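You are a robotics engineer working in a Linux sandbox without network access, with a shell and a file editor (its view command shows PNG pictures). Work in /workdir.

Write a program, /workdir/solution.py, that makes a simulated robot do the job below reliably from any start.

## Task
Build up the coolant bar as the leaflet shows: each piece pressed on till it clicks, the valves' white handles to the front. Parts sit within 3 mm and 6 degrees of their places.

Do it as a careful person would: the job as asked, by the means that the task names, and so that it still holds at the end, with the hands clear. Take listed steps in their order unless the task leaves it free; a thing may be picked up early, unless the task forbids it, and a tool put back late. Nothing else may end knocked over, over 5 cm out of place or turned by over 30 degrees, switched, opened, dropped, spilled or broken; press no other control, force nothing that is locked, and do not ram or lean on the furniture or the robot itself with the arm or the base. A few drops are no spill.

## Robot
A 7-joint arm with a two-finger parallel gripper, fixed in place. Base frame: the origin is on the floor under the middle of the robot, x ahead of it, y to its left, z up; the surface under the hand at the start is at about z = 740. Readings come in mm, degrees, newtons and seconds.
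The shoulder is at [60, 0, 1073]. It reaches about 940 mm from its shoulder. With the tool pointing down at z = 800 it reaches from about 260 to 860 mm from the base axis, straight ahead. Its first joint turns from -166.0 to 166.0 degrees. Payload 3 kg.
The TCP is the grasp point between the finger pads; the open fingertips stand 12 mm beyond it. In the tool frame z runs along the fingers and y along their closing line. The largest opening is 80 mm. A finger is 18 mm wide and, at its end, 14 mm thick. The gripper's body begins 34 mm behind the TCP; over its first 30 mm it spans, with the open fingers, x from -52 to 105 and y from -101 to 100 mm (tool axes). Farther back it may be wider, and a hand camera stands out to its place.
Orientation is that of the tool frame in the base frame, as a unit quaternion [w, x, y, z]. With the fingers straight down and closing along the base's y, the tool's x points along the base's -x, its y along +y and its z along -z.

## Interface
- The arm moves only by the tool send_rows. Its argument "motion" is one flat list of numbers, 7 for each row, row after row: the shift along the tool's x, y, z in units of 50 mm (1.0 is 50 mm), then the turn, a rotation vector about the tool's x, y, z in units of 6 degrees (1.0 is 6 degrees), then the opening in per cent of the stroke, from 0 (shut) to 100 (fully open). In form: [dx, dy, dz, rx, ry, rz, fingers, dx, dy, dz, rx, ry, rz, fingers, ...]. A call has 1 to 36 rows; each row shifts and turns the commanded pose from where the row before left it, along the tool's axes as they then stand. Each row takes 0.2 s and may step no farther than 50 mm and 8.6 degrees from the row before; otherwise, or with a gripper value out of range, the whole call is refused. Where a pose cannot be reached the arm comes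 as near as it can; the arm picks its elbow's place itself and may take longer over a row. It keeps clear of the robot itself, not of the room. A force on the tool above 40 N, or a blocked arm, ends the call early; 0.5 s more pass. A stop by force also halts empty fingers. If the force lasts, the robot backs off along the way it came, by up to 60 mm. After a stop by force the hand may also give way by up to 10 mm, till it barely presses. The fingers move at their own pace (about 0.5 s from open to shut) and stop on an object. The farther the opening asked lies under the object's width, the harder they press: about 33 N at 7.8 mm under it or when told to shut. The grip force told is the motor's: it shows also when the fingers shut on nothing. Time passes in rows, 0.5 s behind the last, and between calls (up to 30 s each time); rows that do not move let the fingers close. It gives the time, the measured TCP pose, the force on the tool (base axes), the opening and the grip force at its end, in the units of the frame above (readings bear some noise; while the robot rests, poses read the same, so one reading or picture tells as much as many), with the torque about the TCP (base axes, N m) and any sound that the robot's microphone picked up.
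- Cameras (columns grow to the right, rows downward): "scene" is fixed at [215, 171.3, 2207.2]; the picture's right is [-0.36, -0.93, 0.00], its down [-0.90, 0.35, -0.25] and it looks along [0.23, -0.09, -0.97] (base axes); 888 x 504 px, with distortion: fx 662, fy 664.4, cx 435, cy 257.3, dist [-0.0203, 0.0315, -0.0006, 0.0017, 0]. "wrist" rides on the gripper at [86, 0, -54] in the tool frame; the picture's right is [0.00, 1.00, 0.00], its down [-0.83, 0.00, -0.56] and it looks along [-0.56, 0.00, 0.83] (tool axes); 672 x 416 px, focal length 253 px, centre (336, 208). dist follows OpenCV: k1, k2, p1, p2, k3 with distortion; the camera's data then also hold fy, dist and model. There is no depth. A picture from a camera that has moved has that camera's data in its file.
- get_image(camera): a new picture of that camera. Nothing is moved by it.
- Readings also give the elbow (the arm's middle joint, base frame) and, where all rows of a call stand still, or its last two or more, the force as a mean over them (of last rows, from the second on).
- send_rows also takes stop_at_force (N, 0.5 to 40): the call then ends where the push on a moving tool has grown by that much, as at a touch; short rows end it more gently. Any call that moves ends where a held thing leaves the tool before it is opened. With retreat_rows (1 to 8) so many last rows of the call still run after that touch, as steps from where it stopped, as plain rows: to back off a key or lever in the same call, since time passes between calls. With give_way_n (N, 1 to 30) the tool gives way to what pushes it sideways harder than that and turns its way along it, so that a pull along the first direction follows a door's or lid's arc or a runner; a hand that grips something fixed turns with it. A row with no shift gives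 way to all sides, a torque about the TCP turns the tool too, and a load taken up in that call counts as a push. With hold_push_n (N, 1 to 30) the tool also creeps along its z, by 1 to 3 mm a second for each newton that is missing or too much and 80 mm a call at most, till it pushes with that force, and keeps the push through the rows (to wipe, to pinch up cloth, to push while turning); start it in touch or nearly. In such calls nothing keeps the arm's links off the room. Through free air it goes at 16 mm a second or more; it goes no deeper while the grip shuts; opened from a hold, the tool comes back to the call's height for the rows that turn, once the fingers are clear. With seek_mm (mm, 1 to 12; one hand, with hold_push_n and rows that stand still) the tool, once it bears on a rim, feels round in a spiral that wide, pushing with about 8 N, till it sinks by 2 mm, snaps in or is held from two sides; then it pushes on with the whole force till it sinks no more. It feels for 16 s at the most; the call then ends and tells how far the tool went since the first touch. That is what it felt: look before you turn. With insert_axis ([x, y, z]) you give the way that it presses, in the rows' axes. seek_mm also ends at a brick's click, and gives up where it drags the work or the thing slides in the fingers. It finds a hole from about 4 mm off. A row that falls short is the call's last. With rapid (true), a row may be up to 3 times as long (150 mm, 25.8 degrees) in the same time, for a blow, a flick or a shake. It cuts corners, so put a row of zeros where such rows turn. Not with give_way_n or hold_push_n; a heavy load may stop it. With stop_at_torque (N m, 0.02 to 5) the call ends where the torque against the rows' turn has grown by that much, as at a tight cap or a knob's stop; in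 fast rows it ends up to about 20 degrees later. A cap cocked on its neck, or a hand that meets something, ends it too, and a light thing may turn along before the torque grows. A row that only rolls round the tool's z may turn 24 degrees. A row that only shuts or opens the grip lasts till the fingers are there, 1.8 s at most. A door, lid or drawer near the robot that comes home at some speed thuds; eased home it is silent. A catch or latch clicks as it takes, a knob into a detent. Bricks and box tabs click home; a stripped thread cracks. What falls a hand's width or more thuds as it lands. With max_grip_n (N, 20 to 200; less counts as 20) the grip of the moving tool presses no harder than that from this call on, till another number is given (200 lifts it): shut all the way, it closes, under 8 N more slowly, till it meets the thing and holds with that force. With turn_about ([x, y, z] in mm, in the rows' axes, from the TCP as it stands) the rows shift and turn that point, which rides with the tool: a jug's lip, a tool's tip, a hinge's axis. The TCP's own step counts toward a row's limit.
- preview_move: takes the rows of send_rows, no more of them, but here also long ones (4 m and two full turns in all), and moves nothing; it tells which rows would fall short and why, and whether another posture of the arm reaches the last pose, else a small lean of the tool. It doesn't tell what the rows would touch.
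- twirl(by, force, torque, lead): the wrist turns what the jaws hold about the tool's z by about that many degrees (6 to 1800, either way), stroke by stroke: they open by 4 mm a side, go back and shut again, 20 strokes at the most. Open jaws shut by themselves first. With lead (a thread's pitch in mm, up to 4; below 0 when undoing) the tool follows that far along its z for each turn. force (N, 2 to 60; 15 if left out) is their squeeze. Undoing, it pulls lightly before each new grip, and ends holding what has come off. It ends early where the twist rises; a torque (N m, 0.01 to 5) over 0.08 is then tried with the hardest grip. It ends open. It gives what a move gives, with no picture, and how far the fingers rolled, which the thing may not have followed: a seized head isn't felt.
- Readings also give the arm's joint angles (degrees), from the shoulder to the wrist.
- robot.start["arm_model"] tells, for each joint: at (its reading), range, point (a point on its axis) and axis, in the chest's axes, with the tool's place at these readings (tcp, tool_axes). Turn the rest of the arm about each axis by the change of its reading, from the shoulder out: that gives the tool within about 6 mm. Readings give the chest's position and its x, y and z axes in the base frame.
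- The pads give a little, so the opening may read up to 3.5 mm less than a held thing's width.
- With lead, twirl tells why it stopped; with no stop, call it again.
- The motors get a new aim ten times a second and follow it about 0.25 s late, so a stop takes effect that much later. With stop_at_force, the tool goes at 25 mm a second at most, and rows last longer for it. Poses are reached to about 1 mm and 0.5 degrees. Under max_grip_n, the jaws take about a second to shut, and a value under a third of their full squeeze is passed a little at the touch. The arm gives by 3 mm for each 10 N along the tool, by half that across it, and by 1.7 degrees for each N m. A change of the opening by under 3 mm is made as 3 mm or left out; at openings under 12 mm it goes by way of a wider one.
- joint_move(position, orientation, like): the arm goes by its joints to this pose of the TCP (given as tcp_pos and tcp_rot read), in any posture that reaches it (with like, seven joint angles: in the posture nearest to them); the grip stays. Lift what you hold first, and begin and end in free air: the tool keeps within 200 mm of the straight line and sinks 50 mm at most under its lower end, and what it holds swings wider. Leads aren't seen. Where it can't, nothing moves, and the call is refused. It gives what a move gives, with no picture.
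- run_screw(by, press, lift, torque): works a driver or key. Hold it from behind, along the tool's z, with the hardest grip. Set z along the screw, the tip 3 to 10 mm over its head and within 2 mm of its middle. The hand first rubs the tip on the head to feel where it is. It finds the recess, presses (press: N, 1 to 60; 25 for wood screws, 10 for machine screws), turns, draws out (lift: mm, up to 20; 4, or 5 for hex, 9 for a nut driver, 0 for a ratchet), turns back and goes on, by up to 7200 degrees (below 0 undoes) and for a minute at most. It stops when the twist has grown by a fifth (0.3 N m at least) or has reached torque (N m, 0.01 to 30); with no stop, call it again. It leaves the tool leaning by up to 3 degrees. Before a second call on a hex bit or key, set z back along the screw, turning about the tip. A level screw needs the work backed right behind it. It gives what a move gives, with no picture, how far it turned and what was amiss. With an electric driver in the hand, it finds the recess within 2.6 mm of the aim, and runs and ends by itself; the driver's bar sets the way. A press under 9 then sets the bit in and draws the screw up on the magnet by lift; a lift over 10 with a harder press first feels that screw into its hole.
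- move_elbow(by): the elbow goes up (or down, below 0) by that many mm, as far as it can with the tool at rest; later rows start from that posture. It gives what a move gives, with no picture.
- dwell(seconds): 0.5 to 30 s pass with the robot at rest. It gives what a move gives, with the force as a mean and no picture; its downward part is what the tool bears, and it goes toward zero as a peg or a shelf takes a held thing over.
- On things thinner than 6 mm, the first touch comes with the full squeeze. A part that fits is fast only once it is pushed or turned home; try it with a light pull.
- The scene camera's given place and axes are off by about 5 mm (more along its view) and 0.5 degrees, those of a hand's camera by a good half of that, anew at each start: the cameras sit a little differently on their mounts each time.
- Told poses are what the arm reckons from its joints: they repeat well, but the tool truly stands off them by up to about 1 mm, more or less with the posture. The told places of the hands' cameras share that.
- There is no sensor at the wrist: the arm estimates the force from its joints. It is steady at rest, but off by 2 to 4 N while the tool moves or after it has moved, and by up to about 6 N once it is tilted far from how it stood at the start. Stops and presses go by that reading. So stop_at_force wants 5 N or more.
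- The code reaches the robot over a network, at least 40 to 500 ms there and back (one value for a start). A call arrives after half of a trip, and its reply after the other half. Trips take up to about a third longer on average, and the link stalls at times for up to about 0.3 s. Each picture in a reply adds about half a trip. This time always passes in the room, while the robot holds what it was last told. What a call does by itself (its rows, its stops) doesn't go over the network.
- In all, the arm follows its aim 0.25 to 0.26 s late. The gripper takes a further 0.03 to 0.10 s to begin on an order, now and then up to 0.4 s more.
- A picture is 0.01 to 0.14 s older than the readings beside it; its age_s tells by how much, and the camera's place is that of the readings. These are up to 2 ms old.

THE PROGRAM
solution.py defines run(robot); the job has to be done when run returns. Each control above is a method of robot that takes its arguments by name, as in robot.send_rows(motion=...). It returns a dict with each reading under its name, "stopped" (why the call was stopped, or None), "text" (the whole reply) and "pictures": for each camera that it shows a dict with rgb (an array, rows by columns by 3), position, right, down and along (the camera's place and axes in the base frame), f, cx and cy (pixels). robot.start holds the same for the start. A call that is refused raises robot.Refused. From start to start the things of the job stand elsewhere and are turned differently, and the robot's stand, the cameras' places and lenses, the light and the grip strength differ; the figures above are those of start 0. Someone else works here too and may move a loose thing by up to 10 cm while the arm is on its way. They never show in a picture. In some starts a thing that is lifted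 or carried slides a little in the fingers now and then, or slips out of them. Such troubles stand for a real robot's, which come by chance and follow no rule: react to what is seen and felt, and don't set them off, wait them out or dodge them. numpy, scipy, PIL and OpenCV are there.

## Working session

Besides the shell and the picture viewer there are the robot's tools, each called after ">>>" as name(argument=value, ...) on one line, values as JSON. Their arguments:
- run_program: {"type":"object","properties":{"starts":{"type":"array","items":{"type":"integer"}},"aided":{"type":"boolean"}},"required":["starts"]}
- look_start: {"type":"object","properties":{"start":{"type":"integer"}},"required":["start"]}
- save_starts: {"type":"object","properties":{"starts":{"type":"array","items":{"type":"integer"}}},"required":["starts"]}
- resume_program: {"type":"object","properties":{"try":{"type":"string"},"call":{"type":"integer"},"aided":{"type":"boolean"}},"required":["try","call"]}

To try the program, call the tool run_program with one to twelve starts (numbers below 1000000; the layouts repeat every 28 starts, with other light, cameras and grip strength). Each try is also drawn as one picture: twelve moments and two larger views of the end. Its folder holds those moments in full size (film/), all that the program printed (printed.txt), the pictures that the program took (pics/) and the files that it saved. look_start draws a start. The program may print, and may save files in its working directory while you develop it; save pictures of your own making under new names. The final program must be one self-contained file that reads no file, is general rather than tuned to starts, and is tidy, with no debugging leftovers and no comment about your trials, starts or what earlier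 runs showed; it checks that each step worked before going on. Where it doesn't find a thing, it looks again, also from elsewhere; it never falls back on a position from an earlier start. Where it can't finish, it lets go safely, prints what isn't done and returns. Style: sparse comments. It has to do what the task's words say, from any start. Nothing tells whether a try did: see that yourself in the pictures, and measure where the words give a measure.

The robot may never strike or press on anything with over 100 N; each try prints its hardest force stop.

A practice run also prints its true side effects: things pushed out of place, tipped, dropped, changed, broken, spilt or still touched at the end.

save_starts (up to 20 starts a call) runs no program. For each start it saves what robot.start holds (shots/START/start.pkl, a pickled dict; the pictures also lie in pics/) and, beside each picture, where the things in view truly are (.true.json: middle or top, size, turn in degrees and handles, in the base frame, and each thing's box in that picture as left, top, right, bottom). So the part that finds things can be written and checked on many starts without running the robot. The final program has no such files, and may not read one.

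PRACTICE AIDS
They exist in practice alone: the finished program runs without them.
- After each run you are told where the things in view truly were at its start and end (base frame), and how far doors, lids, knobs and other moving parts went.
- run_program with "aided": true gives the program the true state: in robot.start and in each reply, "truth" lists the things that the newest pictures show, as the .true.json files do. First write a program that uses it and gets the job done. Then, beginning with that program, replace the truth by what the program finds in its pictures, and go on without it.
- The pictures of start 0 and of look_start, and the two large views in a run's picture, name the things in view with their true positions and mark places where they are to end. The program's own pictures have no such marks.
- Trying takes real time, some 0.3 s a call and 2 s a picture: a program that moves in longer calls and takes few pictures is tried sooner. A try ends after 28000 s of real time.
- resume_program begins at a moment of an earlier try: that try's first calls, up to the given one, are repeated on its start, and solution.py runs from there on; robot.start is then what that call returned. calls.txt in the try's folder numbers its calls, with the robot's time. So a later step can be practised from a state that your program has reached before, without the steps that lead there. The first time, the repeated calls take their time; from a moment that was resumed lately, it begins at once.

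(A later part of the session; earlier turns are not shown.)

```bash
cd /workdir && ls && wc -l src/*.py dev/*.py && cat src/g_job.py
```

```text
__pycache__
dev
mk.sh
pics
runs
shots
solution.py
src
start0
v
   203 src/a_base.py
   118 src/b_shapes.py
   230 src/c_vision.py
   357 src/d_scene.py
   313 src/e_plan.py
    91 src/f_arm.py
   402 src/g_job.py
    56 dev/ba.py
    81 dev/calib.py
    26 dev/colstat.py
    13 dev/crop.py
    40 dev/e1.py
    31 dev/e2.py
    26 dev/handfit.py
    77 dev/hook.py
    25 dev/lib.py
    11 dev/mont.py
     6 dev/sub.py
    16 dev/t_blk.py
     8 dev/t_cls.py
    13 dev/t_cls2.py
    26 dev/t_dbg.py
    31 dev/t_find.py
    14 dev/t_head.py
     4 dev/t_heaps.py
     8 dev/t_kin.py
    10 dev/t_list.py
    10 dev/t_map.py
    45 dev/t_plan.py
    15 dev/t_why.py
     8 dev/t_zoom.py
    42 dev/x_base.py
    27 dev/x_more.py
  2383 total


# ---------------------------------------------------------------- the job

STACKS = {BLACK: ["cap"], RED: ["red valve", "long pipe", "jet"], GREEN: ["green valve", "short pipe", "fan"],
          YELLOW: ["yellow valve", "medium pipe", "rose"]}
STEPS = [["cap"], ["red valve", "green valve", "yellow valve"], ["short pipe", "medium pipe", "long pipe"],
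         ["fan", "rose", "jet"]]
PORT_OF = {name: port for port, stack in STACKS.items() for name in stack}

# Camera stations: mm ahead of the robot and left of the bar's middle, height, bearing and pitch.
OVERVIEW = [(430, -35, 1130, 0, 56), (430, 295, 1130, 15, 56), (720, 305, 1170, 190, 90), (720, -35, 1170, 180, 90),
            (720, -375, 1170, 170, 90), (430, -365, 1130, -15, 56)]
OUTSKIRTS = [(500, -600, 1130, -40, 70), (330, -250, 1130, -20, 85), (330, 0, 1130, 0, 85), (330, 250, 1130, 20, 85),
             (500, 550, 1130, 40, 70), (650, 150, 1130, 30, 56), (650, -200, 1130, -30, 56)]


@dataclass
class Load:
    name: str
    grip: np.ndarray
    width: float
    opening: float


class Job:
    def __init__(self, robot):
        self.robot, self.arm, self.lens, self.load = robot, Arm(robot), None, None
        self.bearing = bench_heading(robot.start["pictures"]["scene"])
        self.scene = Scene(self.bearing)
        self.things, self.mounted = self.scene.things, self.scene.mounted
        self.planner = Planner(self.scene, self.arm)
        self.shunned = {name: [] for name in PARTS}

    # ---- where things belong

    def place(self, name):
        stack = STACKS[PORT_OF[name]]
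        rise = sum(PARTS[below].length - SEAT - 6.6 for below in stack[:stack.index(name)])
        return self.things["bar"].T @ pose(p=(PORTS[PORT_OF[name]], 0, PORT_HEIGHT + rise))

    def goals(self, name):
        period = {"valve": 360, "fan": 180}.get(kind(name), 15)
        return [(1.5 * (yaw % period > 0), self.place(name) @ pose(turn(EZ, yaw))) for yaw in range(0, 360, 15)]

    def stack(self, port):
        return [name for name in STACKS[port] if name in self.mounted]

    def righted(self, name, keep_spin=False):
        """The pose that a mounted part should have, at the height that it has."""
        T, place = self.things[name].T, self.place(name)
        R = swing(T[:3, 2], EZ) @ T[:3, :3]
        if keyed(name) and not keep_spin:
            flipped = name == "fan" and R[:, 0] @ place[:3, 0] < 0
            R = place[:3, :3] @ turn(EZ, 180 * flipped)
        ball = apply(T, SEAT * EZ)
        return pose(R, np.r_[place[:2, 3], ball[2] - SEAT])

    def misfit(self, name):
        """How far a mounted part is off its place, as a share of what is let pass."""
        T, right, shape = self.things[name].T, self.righted(name), PARTS[name]
        carries = kind(name) in ("valve", "pipe")
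        point = EZ * (shape.length - 6.6) if carries else shape.middle
        offset = np.linalg.norm(apply(T, point) - apply(right, point))
        return max(offset / (1.2 if carries else 1.6), apart(T, right)[1] / 3.2)

    # ---- moving and looking

    def travel(self, q):
        balls, bodies = hand(self.arm.width), self.scene.others()
        if self.load:
            balls = np.r_[balls, carried(inverse(self.load.grip), hull(PARTS[self.load.name]))]
        self.arm.travel(self.planner.route(self.arm.q, q, balls, bodies))

    def view(self):
        picture = self.robot.get_image(camera="wrist")["pictures"]["wrist"]
        self.lens = self.lens or Lens(picture["rgb"])
        return View(picture, self.arm.width, self.lens)

    def look(self, choices):
        """A picture from the first of these tool poses that is within easy reach, in a list; or none."""
        bodies = self.scene.others()
        for limit in (3, 14):
            for T in choices:
                if self.planner.room(carried(T[None], hand(80)), bodies, 20)[0] > 15:
                    found = self.planner.posture(T, [], bodies)
                    if found and found[0] < limit:
                        self.travel(found[1])
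                        return [self.view()]
        return []

    def tour(self, stations):
        bar, views = self.things["bar"].T, []
        for ahead, left, height, bearing, pitch in stations:
            spot = bar[:3, 1] * ahead + bar[:3, 0] * (bar[:3, 0] @ bar[:3, 3] - left)
            views += self.look([camera_at(spot * scale + height * EZ, heading(bar[:3, 1]) + bearing, pitch)
                                for scale in (1, 0.92, 0.84)])
        return views

    def find_bar(self):
        for aside in (0, 30, -30, 60, -60, 100, -100, 140, -140):
            bearing = self.bearing + aside
            views = self.look([camera_at(level(bearing) * 430 + 1130 * EZ, bearing, 56)])
            if views and self.scene.find_bar(views):
                self.scene.centre_on(heading(self.things["bar"].middle))
                return
        raise Trouble("the bar was not found")

    def calibrate(self, views):
        joints = [free(body) if name in PARTS else flat(body, 0.4) for name, body in self.things.items()]
        adjust(views, joints, self.scene.others(), (6, 4, 3, 2, 2), wobble=0.4, calibrate=True)
        for view in views:
            view.mask_hand()

    def first_survey(self):
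        self.find_bar()
        views = self.tour(OVERVIEW)
        self.scene.find_bar(views)
        self.scene.find_boards(views)
        self.calibrate(views)
        self.scene.find_all(views)
        top, back = apply(self.things["bar"].T, PORT_HEIGHT * EZ), heading(self.things["bar"].T[:3, 1])
        for bearing, pitch in ((-75, 56), (0, 30), (75, 56), (180, 80)):
            views += self.look([vantage(top, back + bearing + aside, pitch, distance)
                                for distance in (190, 240, 300) for aside in (0, 15, -15)])
        self.calibrate(views)
        self.survey(views)

    def survey(self, views=None):
        """Finds all loose things anew."""
        self.arm.grip(80)
        views = views or self.tour(OVERVIEW)
        if self.scene.find_all(views):
            self.scene.find_all(views + self.tour(OUTSKIRTS))

    # ---- the stacks on the bar

    def fit_stack(self, port, views, lift=0.3):
        """Fits a stack as a chain of ball joints, with the pictures tied to the bar. Returns each part's share."""
        names = self.stack(port)
        bodies = [self.things[name] for name in names]
        joints = [([self.things["bar"]], pose(), np.zeros(6))]
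        for i, name in enumerate(names):
            spread = np.array([0.03, 0.03, lift, 5, 5, 10 * keyed(name)])
            joints.append((bodies[i:], pose(p=apply(bodies[i].T, SEAT * EZ)), spread))
        return adjust(views, joints, self.scene.others(), (7, 5, 3, 2, 2), wobble=1.0)[1:]

    def rechain(self, port, views=()):
        """Seats each part of a stack on the ball below it; with views, at the tilt that they show."""
        ball = apply(self.things["bar"].T, (PORTS[port], 0, PORT_HEIGHT + SEAT))
        for name in self.stack(port):
            body = self.things[name]
            body.T = shifted(body.T, ball - apply(body.T, SEAT * EZ))
            if views:
                leans = corners(np.arange(-40, 41, 2.5), np.arange(-40, 41, 2.5), (0,))
                R = turn(leans + 1e-6 * EX, np.linalg.norm(leans, axis=1)) @ swing(body.T[:3, 2], EZ) @ body.T[:3, :3]
                body.T = seek(name, pose(R, ball - SEAT * R[:, :, 2]), views)
                if keyed(name):
                    spin(body, views)
            ball = apply(body.T, (body.shape.length - 6.6) * EZ)

    def inspect(self, port):
        """Measures a stack from two sides. Parts that are not seated on it no longer count as mounted."""
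        names = self.stack(port)
        top = apply(self.place(names[-1]), PARTS[names[-1]].length * EZ)
        span, back = top[2] - BENCH - 40, heading(self.things["bar"].T[:3, 1])
        self.arm.grip(80)
        views = []
        for side in np.array([1, -1]) * (np.sign(self.arm.T[:3, 0] @ self.things["bar"].T[:3, 0]) or 1):
            views += self.look([vantage(top - span * 0.4 * EZ, back + side * bearing, pitch, 125 + 0.45 * span + extra)
                                for extra in (0, 40, 90) for pitch in (36, 48) for bearing in (42, 28, 56)])
        if not views:
            raise Trouble("a stack could not be looked at")
        self.rechain(port)
        if min(self.fit_stack(port, views)) < 0.6:
            self.rechain(port, views)
            self.fit_stack(port, views)
        before = [self.things[name].T for name in names]
        shares = self.fit_stack(port, views, lift=4)
        loose = [share < 0.3 or self.things[name].T[2, 3] - T[2, 3] > 3.5 for name, share, T in zip(names, shares, before)]
        for name, T in zip(names, before):
            self.things[name].T = T
        if any(loose):
            self.mounted -= set(names[loose.index(True):])
            raise Trouble(f"the {names[loose.index(True)]} is not seated")

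    def straighten(self, name, keep_spin):
        """Steers the gripped part of a stack to its place, by sight."""
        body = self.things[name]
        for _ in range(3):
            view = self.view()
            if self.fit_stack(PORT_OF[name], [view])[-1] < 0.45:
                break
            right = self.righted(name, keep_spin)
            ends = np.outer((SEAT, body.shape.length), EZ)
            if np.linalg.norm(apply(right, ends) - apply(body.T, ends), axis=1).max() < 0.6 and apart(right, body.T)[1] < 1.2:
                break
            self.steer(name, right, view.shift)

    def steer(self, name, T, shift):
        body = self.things[name]
        goal = shifted(T @ inverse(body.T) @ shifted(self.arm.T, shift), -shift)
        self.arm.move(goal, 3)
        body.T = T
        names = self.stack(PORT_OF[name])
        if names.index(name):
            below = self.things[names[names.index(name) - 1]]
            foot = apply(below.T, SEAT * EZ)
            below.T = turned(below.T, swing(below.T[:3, 2], apply(T, SEAT * EZ) - foot), foot)
        self.rechain(PORT_OF[name])

    def trim(self, name):
        """Grips a mounted part again and sets it right."""
        right, body = self.righted(name), self.things[name]
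        plan = self.planner.plan(name, nudge=right @ inverse(body.T), shun=self.shunned[name])
        if plan is None:
            raise Trouble(f"the {name} can't be reached to set it right")
        self.shunned[name].append(plan.start.T)
        self.arm.grip(plan.opening)
        self.travel(plan.start.back)
        self.arm.move(backed(plan.start.T, NEAR))
        shift = self.anchor(self.view(), PORT_OF[name])
        self.close_on(name, plan, shift)
        self.steer(name, right, shift)
        self.straighten(name, False)
        self.let_go(plan.opening)

    def true_up(self, port):
        for _ in range(5):
            self.inspect(port)
            worst = [name for name in self.stack(port) if self.misfit(name) > 1]
            if not worst:
                return
            self.trim(worst[0])
        self.inspect(port)

    def anchor(self, view, port):
        """How far the hand truly is off its told place, judged by the bar and a stack on it."""
        bodies = [self.things[name] for name in ["bar"] + self.stack(port)]
        others = self.scene.others()
        if self.load:
            others.append(Body(PARTS[self.load.name], view.tool @ inverse(self.load.grip)))
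        adjust([view], [(bodies, pose(), np.zeros(6))], others, (6, 4, 3, 2), wobble=0.7)
        return view.shift

    # ---- taking and putting

    def close_on(self, name, plan, shift=np.zeros(3)):
        arm, T = self.arm, shifted(plan.start.T, -shift)
        arm.grip(plan.opening)
        arm.settle(backed(T, 24))
        arm.move(T, 5, stop_at_force=10)
        if apart(arm.T, T)[0] > 3:
            raise Trouble(f"the fingers met something on their way to the {name}")
        arm.grip(0)
        if abs(arm.width - plan.width + 0.5) > 2.8:
            self.let_go(plan.opening)
            raise Trouble(f"the grip missed the {name}")

    def let_go(self, opening):
        self.arm.grip(opening)
        self.load = None
        self.arm.move(backed(self.arm.T, 25), 8)
        self.arm.move(backed(self.arm.T, FAR - 25))

    def watch(self, name, plan):
        """Two pictures on the way in, to check a loose part and its neighbours."""
        self.arm.grip(plan.opening)
        self.travel(plan.start.back)
        views, middle = [], self.things[name].middle
        for distance in (FAR, NEAR):
            if views:
                self.arm.move(backed(plan.start.T, distance))
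            views.append(self.view())
            if self.scene.disturbed(views[-1], middle):
                raise Trouble("something has been moved")
        self.scene.find_parts([name], views, middle)
        if name not in self.things:
            raise Trouble(f"the {name} is not where it was")
        self.scene.ground(name, views)

    def take(self, name, plan, goals):
        """Picks a part up. Returns False if, seen from close by, it can't be taken to these goals."""
        for _ in range(3):
            self.watch(name, plan)
            earlier, plan = plan, self.planner.plan(name, goals, like=plan.start.T, shun=self.shunned[name])
            shift, rot = apart(plan.start.T, earlier.start.T) if plan else (np.inf, np.inf)
            if shift < 16 and rot < 20:
                break
            self.arm.move(backed(earlier.start.T, FAR))
            if plan is None:
                return False
        else:
            raise Trouble(f"the {name} could not be made out")
        self.shunned[name].append(plan.start.T)
        self.arm.move(backed(plan.start.T, NEAR))
        self.close_on(name, plan)
        self.load = Load(name, plan.grip, plan.width, plan.opening)
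        del self.things[name]
        self.arm.move(shifted(self.arm.T, LIFT * EZ), 10)
        return True

    def in_hand(self, view):
        """Where the tool is in the held part's frame."""
        load, tool = self.load, view.tool
        if self.arm.width < load.width - 7:
            raise Trouble(f"the {load.name} has slipped out")
        body, pads = Body(PARTS[load.name], tool @ inverse(load.grip)), backed(tool, -4)

        def fit():
            joints = [([body], pads, np.array([2, 0.7, 2, 2, 8, 2])), ([body], body.T, np.r_[np.zeros(5), 8 * keyed(load.name)])]
            return adjust([view], joints, (), (10, 7, 5, 3, 2, 2))[0]

        if fit() < 0.6:
            slides = np.array([twist((x, 0, z, 0, tilt, 0)) for x, z, tilt in
                               corners(np.arange(-12, 13, 3), np.arange(-9, 13, 3), np.arange(-50, 51, 5))])
            body.T = seek(load.name, pads @ slides @ inverse(pads) @ tool @ inverse(load.grip), [view])
            if fit() < 0.35:
                raise Trouble(f"the {load.name} can't be made out in the hand")
        return inverse(body.T) @ tool

    def carry(self, goals):
        """Brings the held part over one of these goals, and returns that."""
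        load = self.load
        for _ in range(3):
            stance = self.planner.landing(load.name, load.grip, load.width, load.opening, goals)
            if stance is None:
                break
            self.travel(stance.up)
            goal, grip = stance.T @ inverse(load.grip), self.in_hand(self.view())
            shift, rot = apart(grip, load.grip)
            if shift < 4 and rot < 8:
                load.grip = grip
                return goal
            load.grip = grip
        raise Trouble(f"the {load.name} can't be set down as it is held")

    def mount(self):
        """Presses the held part onto its ball."""
        arm, load, name = self.arm, self.load, self.load.name
        home, below = self.carry(self.goals(name)), self.stack(PORT_OF[name])
        if below:
            body = self.things[below[-1]]
            home = pose(home[:3, :3], apply(body.T, (body.shape.length - 6.6) * EZ) - SEAT * EZ)
        arm.move(shifted(home @ load.grip, 24 * EZ), 12)
        view = self.view()
        load.grip = self.in_hand(view)
        T = shifted(home @ load.grip, -self.anchor(view, PORT_OF[name]))
        arm.settle(shifted(T, 13 * EZ), 6)
        if not arm.press(T):
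            arm.move(shifted(arm.T, LIFT * EZ), 5)
            raise Trouble(f"the {name} did not click")
        self.things[name] = Body(PARTS[name], home)
        self.mounted.add(name)
        self.load, self.shunned[name] = None, []
        self.straighten(name, apart(home, self.righted(name))[1] > 10)
        self.let_go(load.opening)

    def park(self):
        """Puts the held part down on a free stretch of the bench."""
        arm, load = self.arm, self.load
        goal = self.carry(self.planner.parking(load.name))
        arm.move(shifted(goal @ load.grip, 12 * EZ), 10)
        arm.move(goal @ load.grip, 3, stop_at_force=7)
        self.things[load.name] = Body(PARTS[load.name], arm.T @ inverse(load.grip))
        self.shunned[load.name] = []
        self.let_go(load.opening)

    def relocate(self, name):
        goals = self.planner.parking(name)
        plan = self.planner.plan(name, goals, shun=self.shunned[name])
        if plan and self.take(name, plan, goals):
            self.park()
        return plan is not None

    # ---- the order of work

    def advance(self, names):
        """Mounts one of these parts, or makes one of them easier to take."""
        if any(name not in self.things for name in names):
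            raise Trouble("a part is missing")
        for name in names:
            plan = self.planner.plan(name, self.goals(name), shun=self.shunned[name])
            if plan:
                if self.take(name, plan, self.goals(name)):
                    self.mount()
                    self.true_up(PORT_OF[name])
                return
        if not any(self.relocate(name) for name in names):
            raise Trouble(f"the {names[0]} can't be reached")

    def build(self):
        self.first_survey()
        for step in STEPS:
            for _ in range(8):
                names = [name for name in step if name not in self.mounted]
                if names:
                    self.advance(names)


def run(robot):
    Job(robot).build()
```

```bash
cd /workdir && cat src/a_base.py src/b_shapes.py src/f_arm.py dev/hook.py mk.sh
```

```text
"""Builds up the coolant bar: cap, valves, pipes and nozzles, in the leaflet's order.

Lengths are in mm and angles in degrees. A pose is a 4 x 4 matrix in the base frame.
"""
import itertools
from dataclasses import dataclass

import cv2
import numpy as np
from scipy import ndimage
from scipy.spatial.transform import Rotation

BENCH = 740.0
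EX, EY, EZ = np.eye(3)


class Trouble(Exception):
    """A step did not work out."""


# ---------------------------------------------------------------- geometry

def unit(v):
    v = np.asarray(v, float)
    return v / np.maximum(np.linalg.norm(v, axis=-1, keepdims=True), 1e-12)


def turn(axis, degrees):
    angle = np.radians(np.asarray(degrees, float))
    return Rotation.from_rotvec(unit(axis) * angle[..., None]).as_matrix()


def pose(R=np.eye(3), p=(0, 0, 0)):
    R, p = np.asarray(R, float), np.asarray(p, float)
    T = np.zeros(np.broadcast_shapes(R.shape[:-2], p.shape[:-1]) + (4, 4))
    T[..., :3, :3], T[..., :3, 3], T[..., 3, 3] = R, p, 1
    return T


def inverse(T):
    R = np.swapaxes(T[..., :3, :3], -1, -2)
    return pose(R, -(R @ T[..., :3, 3:])[..., 0])


def apply(T, points):
    points = np.asarray(points, float)
    if points.ndim == 1:
        return T[..., :3, :3] @ points + T[..., :3, 3]
    return points @ np.swapaxes(T[..., :3, :3], -1, -2) + T[..., None, :3, 3]


def shifted(T, by):
    return pose(T[..., :3, :3], T[..., :3, 3] + by)


def turned(T, R, about):
    return pose(R, about - R @ about) @ T


def twist(x):
    """Pose from a shift and a rotation vector in degrees."""
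    return pose(Rotation.from_rotvec(x[3:], degrees=True).as_matrix(), x[:3])


def rotvec(R):
    return Rotation.from_matrix(R).as_rotvec(degrees=True)


def apart(A, B):
    """Distance and angle between two poses."""
    return np.linalg.norm(A[:3, 3] - B[:3, 3]), np.linalg.norm(rotvec(A[:3, :3].T @ B[:3, :3]))


def angle(a, b):
    return np.degrees(np.arccos(np.clip((unit(a) * unit(b)).sum(-1), -1, 1)))


def heading(v):
    return np.degrees(np.arctan2(v[..., 1], v[..., 0]))


def level(degrees):
    a = np.radians(np.asarray(degrees, float))
    return np.stack([np.cos(a), np.sin(a), 0 * a], -1)


def wrap(degrees):
    return (degrees + 180) % 360 - 180


def swing(a, b):
    """The smallest rotation that takes direction a to direction b."""
    return turn(np.cross(a, b) + 1e-9 * EX, angle(a, b))


def line(A, B, mm, degrees=6):
    """Poses from A (left out) to B, in even steps."""
    shift, rot = apart(A, B)
    t = np.linspace(0, 1, int(max(1, np.ceil(shift / mm), np.ceil(rot / degrees))) + 1)[1:, None]
    steps = Rotation.from_rotvec(t * rotvec(A[:3, :3].T @ B[:3, :3]), degrees=True).as_matrix()
    return pose(A[:3, :3] @ steps, A[:3, 3] + t * (B[:3, 3] - A[:3, 3]))


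def corners(x, y, z):
    return np.array(list(itertools.product(x, y, z)), float)


# ---------------------------------------------------------------- kinematics

SHOULDER = np.array([60.0, 0.0, 1073.0])
JOINT_LOW = np.array([-164.0, -99, -164, 6, -164, -33, -209])
JOINT_HIGH = np.array([164.0, 99, 164, 174, 164, 179, 119])
JOINT_SIGN = np.array([1, 1, 1, -1, 1, -1, 1])
JOINT_ZERO = np.array([0, 0, 0, 0, 0, 180, 45])
LINKS = [(0, 0, 0), (0, -90, 0), (0, 90, 316), (82.5, 90, 0), (-82.5, -90, 384), (0, 90, 0), (88, 90, 0)]
TOOL = pose(turn(EZ, 135), (0, 0, 207))


def link_frames(q):
    """Frames of the seven links, then of the tool, for joint readings q."""
    theta = np.radians(np.asarray(q, float) * JOINT_SIGN + JOINT_ZERO)
    T, frames = pose(p=SHOULDER), []
    for i, (a, alpha, d) in enumerate(LINKS):
        c, s = np.cos(theta[..., i]), np.sin(theta[..., i])
        ca, sa = np.cos(np.radians(alpha)), np.sin(np.radians(alpha))
        step = np.zeros(c.shape + (4, 4))
        step[..., 0, 0], step[..., 0, 1] = c, -s
        step[..., 1, 0], step[..., 1, 1], step[..., 1, 2] = s * ca, c * ca, -sa
        step[..., 2, 0], step[..., 2, 1], step[..., 2, 2] = s * sa, c * sa, ca
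        step[..., :, 3] = a, -sa * d, ca * d, 1
        T = T @ step
        frames.append(T)
    return frames + [T @ TOOL]


def tool_pose(q):
    return link_frames(q)[-1]


def joint_room(q):
    return np.minimum(q - JOINT_LOW, JOINT_HIGH - q).min(-1)


def postures(T):
    """Joint readings that reach tool pose T, sampled along the last joint."""
    T7 = T @ inverse(TOOL)
    q7 = np.radians(np.tile(np.arange(-160, 161, 2.0), 2))
    branch = np.repeat([1, -1], len(q7) // 2)
    x6 = np.cos(q7)[:, None] * T7[:3, 0] - np.sin(q7)[:, None] * T7[:3, 1]
    y6 = -T7[:3, 2]
    back = SHOULDER - (T7[:3, 3] - 88 * x6)
    upper, fore = np.hypot(316, 82.5), np.hypot(384, 82.5)
    with np.errstate(invalid="ignore"):
        q4 = np.arccos((upper ** 2 + fore ** 2 - (back ** 2).sum(1)) / (2 * upper * fore))
        q4 += np.arctan2(384, 82.5) + np.arctan2(316, 82.5) - 2 * np.pi
        across = 82.5 - 82.5 * np.cos(q4) - 316 * np.sin(q4)
        along = 82.5 * np.sin(q4) - 316 * np.cos(q4) - 384
        bx, by = (back * x6).sum(1), back @ y6
        q6 = np.arctan2(bx, by) + branch * np.arccos(along / np.hypot(bx, by))
    z5 = np.sin(q6)[:, None] * x6 + np.cos(q6)[:, None] * y6
    x5 = np.cos(q6)[:, None] * x6 - np.sin(q6)[:, None] * y6
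    y5 = np.cross(z5, x5)
    q5 = np.arctan2(-(back * y5).sum(1) / across, (back * x5).sum(1) / across)
    x4 = np.cos(q5)[:, None] * x5 - np.sin(q5)[:, None] * y5
    x3 = np.cos(q4)[:, None] * x4 - np.sin(q4)[:, None] * z5
    z3 = np.sin(q4)[:, None] * x4 + np.cos(q4)[:, None] * z5
    y3 = np.cross(z3, x3)
    found = []
    for s in (1, -1):
        q1, q2 = np.arctan2(s * z3[:, 1], s * z3[:, 0]), s * np.arccos(np.clip(z3[:, 2], -1, 1))
        q3 = np.arctan2(s * y3[:, 2], -s * x3[:, 2])
        found.append((np.degrees(np.c_[q1, q2, q3, q4, q5, q6, q7]) - JOINT_ZERO) * JOINT_SIGN)
    q = np.concatenate(found)
    q[:, 5] = wrap(q[:, 5])
    q = q[np.isfinite(q).all(1)]
    return q[joint_room(q) > 0]


def jacobian(frames):
    axes = np.stack([F[..., :3, 2] for F in frames[:7]], -2) * JOINT_SIGN[:, None]
    arms = frames[-1][..., None, :3, 3] - np.stack([F[..., :3, 3] for F in frames[:7]], -2)
    return np.swapaxes(np.concatenate([np.cross(axes, arms) / 300, axes], -1), -1, -2)


def follow(q, path):
    """Joint readings along a path of tool poses, or None where the arm would fall short."""
    track = []
    for T in path:
        before = q
        for _ in range(8):
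            frames = link_frames(q)
            tool = frames[-1]
            miss = np.r_[(T - tool)[:3, 3] / 300, np.radians(rotvec(T[:3, :3] @ tool[:3, :3].T))]
            if np.abs(miss).max() < 1e-3:
                break
            J = jacobian(frames)
            q = q + np.degrees(J.T @ np.linalg.solve(J @ J.T + 2e-4 * np.eye(6), miss))
        else:
            return None
        if joint_room(q) < 3 or q[3] < 36 or np.abs(q - before).max() > 25:
            return None
        track.append(q)
    return np.array(track)


# ---------------------------------------------------------------- shapes

UNSEEN, OTHER, WOOD, WHITE, BLACK, RED, GREEN, YELLOW, BLUE = range(9)


def lathe(*rings, sides=24):
    """Corners of a turned solid, from (height, radius) pairs."""
    return np.concatenate([level(np.arange(sides) * 360 / sides) * r + z * EZ for z, r in rings])


def block(x, y, *z):
    return corners((-x, x), (-y, y), z)


def blade(foot, tip, count=4):
    """Slices of a tapered blade, from its (half width, half thickness, height) at both ends."""
    sections = [block(*section) for section in np.linspace(foot, tip, count + 1)]
    return [np.r_[a, b] for a, b in zip(sections, sections[1:])]


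class Shape:
    """Convex pieces, each a colour with its corners. Boxes and cylinders round them serve for clearances."""

    def __init__(self, pieces):
        self.pieces = pieces
        self.colour = pieces[0][0]
        self.colours = np.array([colour for colour, _ in pieces])
        self.points = np.concatenate([V for _, V in pieces])
        ends = np.cumsum([len(V) for _, V in pieces])
        self.slices = [slice(a, b) for a, b in zip([0, *ends], ends)]
        low, high = (np.array([f(V, 0) for _, V in pieces]) for f in (np.min, np.max))
        self.centres, self.halves = (low + high) / 2, (high - low) / 2
        self.radii = self.halves[:, 0] * [len(V) > 16 for _, V in pieces]
        self.length = high[:, 2].max()
        self.middle = EZ * self.length / 2
        self.span = np.linalg.norm(self.points - self.middle, axis=1).max()

    def distances(self, points):
        """Signed distance of each point from each piece."""
        d = np.abs(points[..., None, :] - self.centres) - self.halves
        x, y, z = d[..., 0] + self.radii, d[..., 1] + self.radii, d[..., 2]
        side = np.hypot(np.maximum(x, 0), np.maximum(y, 0)) + np.minimum(np.maximum(x, y), 0) - self.radii
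        return np.hypot(np.maximum(side, 0), np.maximum(z, 0)) + np.minimum(np.maximum(side, z), 0)


class Body:
    def __init__(self, shape, T):
        self.shape, self.T = shape, T

    @property
    def middle(self):
        return apply(self.T, self.shape.middle)

    def distance(self, points):
        return self.shape.distances(apply(inverse(self.T), points)).min(-1)


# A part's origin is the mouth of its socket, and its z runs up the axis. A valve's handle is at -y.
SOCKET = lathe((0, 11.8), (2, 12.3), (5, 12.55), (8.5, 12.65), (12, 11.8), (15.7, 7.5))
BALL = lathe(*[(z, np.sqrt(9.3 ** 2 - z ** 2)) for z in (-7, -4.5, -2, 0, 2, 4.5, 6.6)])
SEAT = 5.2
PITCH = 21.5


def pipe(links):
    rises = [EZ * PITCH * i for i in range(links + 1)]
    pieces = [V + rise for rise in rises[:-1] for V in (SOCKET, lathe((15, 7.1), (22, 7.1)))]
    return Shape([(BLACK, V) for V in pieces + [BALL + rises[-1] + EZ * SEAT]])


def valve(colour):
    body = [SOCKET, lathe((8, 11.2), (38, 11.2), (39, 10.6)), lathe((36, 7.1), (44, 7.1)), BALL + EZ * (44.8 + SEAT)]
    handle = [corners((-3.1, 3.1), (-28.4, -16.5), (16.5, 38.8)), corners((-4.3, 4.3), (-16.5, -11), (23.3, 31.9))]
    return Shape([(colour, V) for V in body] + [(WHITE, V) for V in handle])


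def nozzle(*pieces):
    return Shape([(BLUE, V) for V in (SOCKET,) + pieces])


PARTS = {
    "cap": Shape([(BLACK, SOCKET), (BLACK, lathe((10, 10.1), (22.7, 10.1), (23.7, 9)))]),
    "red valve": valve(RED), "green valve": valve(GREEN), "yellow valve": valve(YELLOW),
    "long pipe": pipe(6), "medium pipe": pipe(4), "short pipe": pipe(2),
    "jet": nozzle(lathe((14, 9.4), (32, 5.8)), lathe((32, 5.8), (50, 2.2))),
    "fan": nozzle(*blade((8.9, 4, 14), (21.6, 3.5, 46))),
    "rose": nozzle(lathe((14, 7.1), (23.1, 10.8)), lathe((23.1, 10.8), (29.4, 16.7), (37.8, 16.7))),
}

# The bar's origin is on the bench under its middle; x runs to the right and y to the back.
PORTS = {RED: -97.5, BLACK: -32.5, GREEN: 32.5, YELLOW: 97.5}
PORT_HEIGHT = 50.5
NUT = lathe((39.8, 15), (45.5, 15), sides=6) @ turn(EZ, 30)
BAR = Shape([(OTHER, block(123, 19, 0, 40)), (OTHER, block(141, 13, 0, 6)),
             (OTHER, corners((-9, 9), (19, 46), (11, 29)))]
            + [(colour, NUT + EX * x) for colour, x in PORTS.items()]
            + [(BLACK, V + EX * x) for x in PORTS.values()
               for V in (BALL + EZ * (PORT_HEIGHT + SEAT), lathe((46, 7.1), (50, 7.1)))])


def board(half, columns):
    pegs = [lathe((12, 8), (23, 8)) + (x, y, 0) for x in columns for y in (-40, 40)]
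    return Shape([(WHITE, V) for V in [block(half, 74.8, 0, 12)] + pegs])


BOARDS = {"pipe board": board(99.8, (-65, 0, 65)), "valve board": board(69.8, (-38, 38))}

CAMERA = pose(np.array([[0, 1, 0], [-0.8267, 0, -0.5627], [-0.5627, 0, 0.8267]]).T, (86, 0, -54))


def fingers(width):
    """Convex pieces of both fingers, in the tool's frame."""
    tip = corners((-9, 9), (0, 14), (-6, 12.5))
    shank = np.r_[corners((-9, 9), (4, 17), (-4,)), corners((-10.5, 10.5), (12, 27), (-24, -36))]
    root = corners((-10.5, 10.5), (0, 27), (-25, -36))
    return [(V + EY * width / 2) * (1, side, 1) for side in (1, -1) for V in (tip, shank, root)]


# ---------------------------------------------------------------- moving

class Arm:
    """The latest readings, and the pose that the robot has been told to hold: its aim."""

    def __init__(self, robot):
        self.robot, self.opening, self.clicked = robot, 80.0, False
        self.read(robot.start)
        self.aim = self.T

    def read(self, reply):
        w, x, y, z = reply["tcp_rot"]
        self.T = pose(Rotation.from_quat([x, y, z, w]).as_matrix(), reply["tcp_pos"])
        self.q, self.force, self.width = np.array(reply["joint angles"]), np.array(reply["force"]), reply["width"]
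        self.clicked |= any(row.startswith("heard") and "snap" in row for row in reply.get("text", "").splitlines())
        self.stopped = reply.get("stopped")
        if self.stopped:
            self.aim = self.T

    def call(self, control, aim, **arguments):
        try:
            reply = getattr(self.robot, control)(**arguments)
        except self.robot.Refused as refusal:
            raise Trouble(f"a move was refused: {refusal}")
        self.aim = aim
        self.read(reply)
        if self.stopped and "stop_at_force" not in arguments:
            raise Trouble(f"a move was stopped: {self.stopped}")

    def send(self, path, **options):
        """Leads the aim along these poses."""
        for first in range(0, len(path), 36):
            part = path[first:first + 36]
            steps = inverse(np.concatenate([self.aim[None], part[:-1]])) @ part
            rows = np.column_stack([steps[:, :3, 3] / 50, rotvec(steps[:, :3, :3]) / 6,
                                    np.full(len(part), min(self.opening / 0.8, 100))])
            self.call("send_rows", part[-1], motion=rows.ravel().tolist(), **options)
            if self.stopped:
                return

    def aim_for(self, T):
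        return pose(T[:3, :3] @ self.T[:3, :3].T @ self.aim[:3, :3], T[:3, 3] + self.aim[:3, 3] - self.T[:3, 3])

    def move(self, T, mm=20, **options):
        """Goes straight to T, by so many mm a row."""
        self.send(line(self.aim, self.aim_for(T), mm, min(mm, 6)), **options)
        if not self.stopped and apart(self.T, T)[0] > 8:
            self.aim = self.T
            raise Trouble("the arm fell short")

    def settle(self, T, mm=12):
        for _ in range(3):
            self.move(T, mm)
            shift, rot = apart(self.T, T)
            if shift < 0.45 and rot < 0.35:
                break

    def grip(self, opening):
        if opening != self.opening:
            self.opening = opening
            self.send(np.array([self.aim] * 2))

    def travel(self, route):
        """Goes through these postures, in steps short enough to keep to the line between them."""
        for goal in route:
            count = int(np.ceil((np.abs(goal - self.q) / (45, 40, 45, 45, 60, 60, 75)).max()))
            for q in np.linspace(self.q, goal, count + 1)[1:]:
                T = tool_pose(q)
                x, y, z, w = Rotation.from_matrix(T[:3, :3]).as_quat().tolist()
                self.call("joint_move", T, position=T[:3, 3].tolist(), orientation=[w, x, y, z], like=q.tolist())
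        self.call("dwell", self.aim, seconds=0.5)

    def press(self, home):
        """Pushes straight down toward a tool pose until there is a click, then takes the load off."""
        free_aim, idle = self.aim_for(home), self.force[2]
        lead, height = np.zeros(6), self.T[2, 3] - home[2, 3]
        self.clicked = False
        while not self.clicked:
            push = self.force[2] - idle
            if push > 33 or self.T[2, 3] < home[2, 3] - 5 or height < -30:
                break
            height -= 2.5 if push < 10 else 1.5
            lead += 0.7 * np.r_[(home - self.T)[:2, 3], 0, rotvec(home[:3, :3] @ self.T[:3, :3].T)]
            lead = np.clip(lead, -0.6 - 0.15 * max(push, 0), 0.6 + 0.15 * max(push, 0))
            aim = pose(twist(lead)[:3, :3] @ free_aim[:3, :3], free_aim[:3, 3] + lead[:3] + height * EZ)
            self.send(line(self.aim, aim, 1.3))
        rest = self.T[2, 3] - home[2, 3] + 0.03 * (self.force[2] - idle)
        self.send(line(self.aim, shifted(free_aim, rest * EZ), 3))
        return self.clicked


# DEV HOOK
import pickle as _pk, time as _tm, traceback as _tb, os as _os
np.set_printoptions(precision=1, suppress=True, linewidth=200)
_TN = {'cap': 'blanking cap', 'jet': 'jet nozzle', 'fan': 'fan nozzle', 'rose': 'rose nozzle', **{f'{c} pipe': f'{c} jointed pipe' for c in ('long', 'short', 'medium')}}
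class _D: log = None; truth = {}; t = 0; n = 0; depth = 0; calls = 0; job = None
def _log(*a): print(f'{_D.t:6.0f} c{_D.calls}', ' ' * _D.depth, *a, file=_D.log, flush=True)
class _Proxy:
    def __init__(s, r): s._r = r; s.start = r.start; s.Refused = r.Refused
    def __getattr__(s, k):
        f = getattr(s._r, k)
        def g(**a):
            o = f(**a); _D.calls += 1; _D.t = o.get('time', _D.t)
            if k == 'get_image':
                _D.truth = {t['name']: t for t in o.get('truth', [])}; _D.n += 1; j = _D.job
                p = dict(o['pictures']['wrist']); p['rgb'] = cv2.imencode('.png', p['rgb'], [cv2.IMWRITE_PNG_COMPRESSION, 1])[1]
                _pk.dump(dict(pic=p, truth=_D.truth, width=j.arm.width, q=j.arm.q, things={n: b.T for n, b in j.things.items()}, mounted=set(j.mounted),
                              load=j.load and vars(j.load), lens=j.lens and vars(j.lens)), open(f'v{_D.n:03d}.pkl', 'wb'))
            else:
                h = [l for l in o['text'].splitlines() if l.startswith('heard')]
                if o.get('stopped') or h or _D.verbose: _log(k, 'stopped', o.get('stopped'), h, np.array(o['tcp_pos']) - _D.ref, o['force'], o['width'])
            return o
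        return g
_D.verbose = False; _D.ref = np.zeros(3)
def _vs(name, T):
    t = _D.truth.get(_TN.get(name, name))
    if t is None: return ''
    P = PARTS[name].points; e = apply(T, (P.min(0) + P.max(0)) / 2) - t['centre']
    return f'err {e} tilt {angle(T[:3, 2], EZ):.1f}/{t["tilt"]}' + (f' yaw {wrap(heading(T[:3, 0]) - t["yaw"]):.0f}' if keyed(name) and t['tilt'] < 30 else '')
def _stk(j, port):
    B = inverse(j.things['bar'].T); out = []
    for n in j.stack(port):
        T = B @ j.things[n].T; top = apply(T, EZ * (PARTS[n].length - 6.6)) - (PORTS[port], 0, 0); t = _D.truth.get(_TN.get(n, n))
        out.append(f'{n[:3]} top{top[:2]} lean{np.degrees(T[:2, 2])}' + (f' yaw{heading(T[:3, 0]):.0f}' if keyed(n) else '') + f' m{j.misfit(n):.1f} ' + _vs(n, j.things[n].T))
    return ' | '.join(out)
def _wrap(cls, name, before=None, after=None):
    f = getattr(cls, name, None)
    if f is None: return
    def g(s, *a, **k):
        if before: _log(name, before(s, *a, **k))
        _D.depth += bool(before); t0 = _tm.process_time()
        try: r = f(s, *a, **k)
        except Trouble as e:
            if before: _log(name, 'TROUBLE', e)
            raise
        finally: _D.depth -= bool(before)
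        _D.cpu = _tm.process_time() - t0
        if after: _log(name + ' ->', after(s, r, *a, **k))
        return r
    setattr(cls, name, g)
def _pl(s, p, name, *a, **k):
    if p is None: return f'{name} None {_D.cpu:.0f}s'
    return f'{name} c{p.cost:.1f}({p.start.cost:.1f},{p.end.cost:.1f}) lean{np.degrees(np.arctan2(p.grip[2, 0], -p.grip[2, 2])):.0f} z{p.grip[2, 3]:.0f} w{p.width:.0f}/{p.opening:.0f} tilt{angle(p.start.T[:3, 2], -EZ):.0f} {_D.cpu:.0f}s'
def _pr(s, home): _D.verbose = True; _D.ref = home[:3, 3]; return f'tilt {angle(home[:3, 2], -EZ):.0f} dir {home[:2, 2]} q {s.q.round().astype(int)} idle {s.force}'
def _pe(s, r, home): _D.verbose = False; _D.ref = np.zeros(3); return f'{r} rot {rotvec(s.T[:3, :3] @ home[:3, :3].T)}'
def _ih(s, g, v):
    d = inverse(g) @ s.load.grip
    return f'v{_D.n} moved {d[:3, 3]} {rotvec(d[:3, :3])} ' + _vs(s.load.name, v.tool @ inverse(g))
_wrap(Planner, 'plan', after=_pl); _wrap(Arm, 'press', _pr, _pe)
for _n in ('take', 'trim', 'relocate', 'true_up', 'push'): _wrap(Job, _n, lambda s, n, *a, **k: n)
for _n in ('mount', 'park', 'first_survey', 'recover', 'clear_ahead'): _wrap(Job, _n, lambda s, *a: ' '.join(map(str, a)))
_wrap(Job, 'survey', lambda s, *a: '', lambda s, r, *a: f'v{_D.n} eye {s.lens.error * (1, 1, 1, 100, 100, 100)} missing {[n for n in PARTS if n not in s.things]} {_D.cpu:.0f}s')
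_wrap(Job, 'watch', after=lambda s, r, n, *a: f'v{_D.n} ' + _vs(n, s.things[n].T))
_wrap(Job, 'close_on', after=lambda s, r, *a: f'w {s.arm.width} F {s.arm.force}')
_wrap(Job, 'in_hand', after=_ih); _wrap(Job, 'anchor', after=lambda s, r, *a: r)
_wrap(Job, 'fit_stack', after=lambda s, r, port, views, lift=0.3: f'v{_D.n} n{len(views)} sh{(np.array(r) * 100).astype(int)} shift{views[-1].shift} ' + (_stk(s, port) if lift < 1 else ''))
_init = Job.__init__
def _ini(s, r): _D.job = s; _init(s, r)
Job.__init__ = _ini
_run = run
def run(robot):
    _D.log = open('log.txt', 'w')
    try: _run(_Proxy(robot))
    except Exception: _log(_tb.format_exc()); print(_tb.format_exc()[-500:])
    j = _D.job; _log('END', sorted(j.mounted)); print('t', _D.t, 'mounted', len(j.mounted))
    _pk.dump(dict(heaps=j.scene.heaps, bench=j.scene.bench, g0=j.scene.grid[0, 0], things={n: b.T for n, b in j.things.items()}), open('scene.pkl', 'wb'))
#!/bin/bash
cd /workdir; cat src/[a-y]_*.py > solution.py
[ "$1" = final ] || cat dev/hook.py >> solution.py
python3 -m py_compile solution.py && python3 -c "exec(open('solution.py').read())" && wc -l solution.py
```

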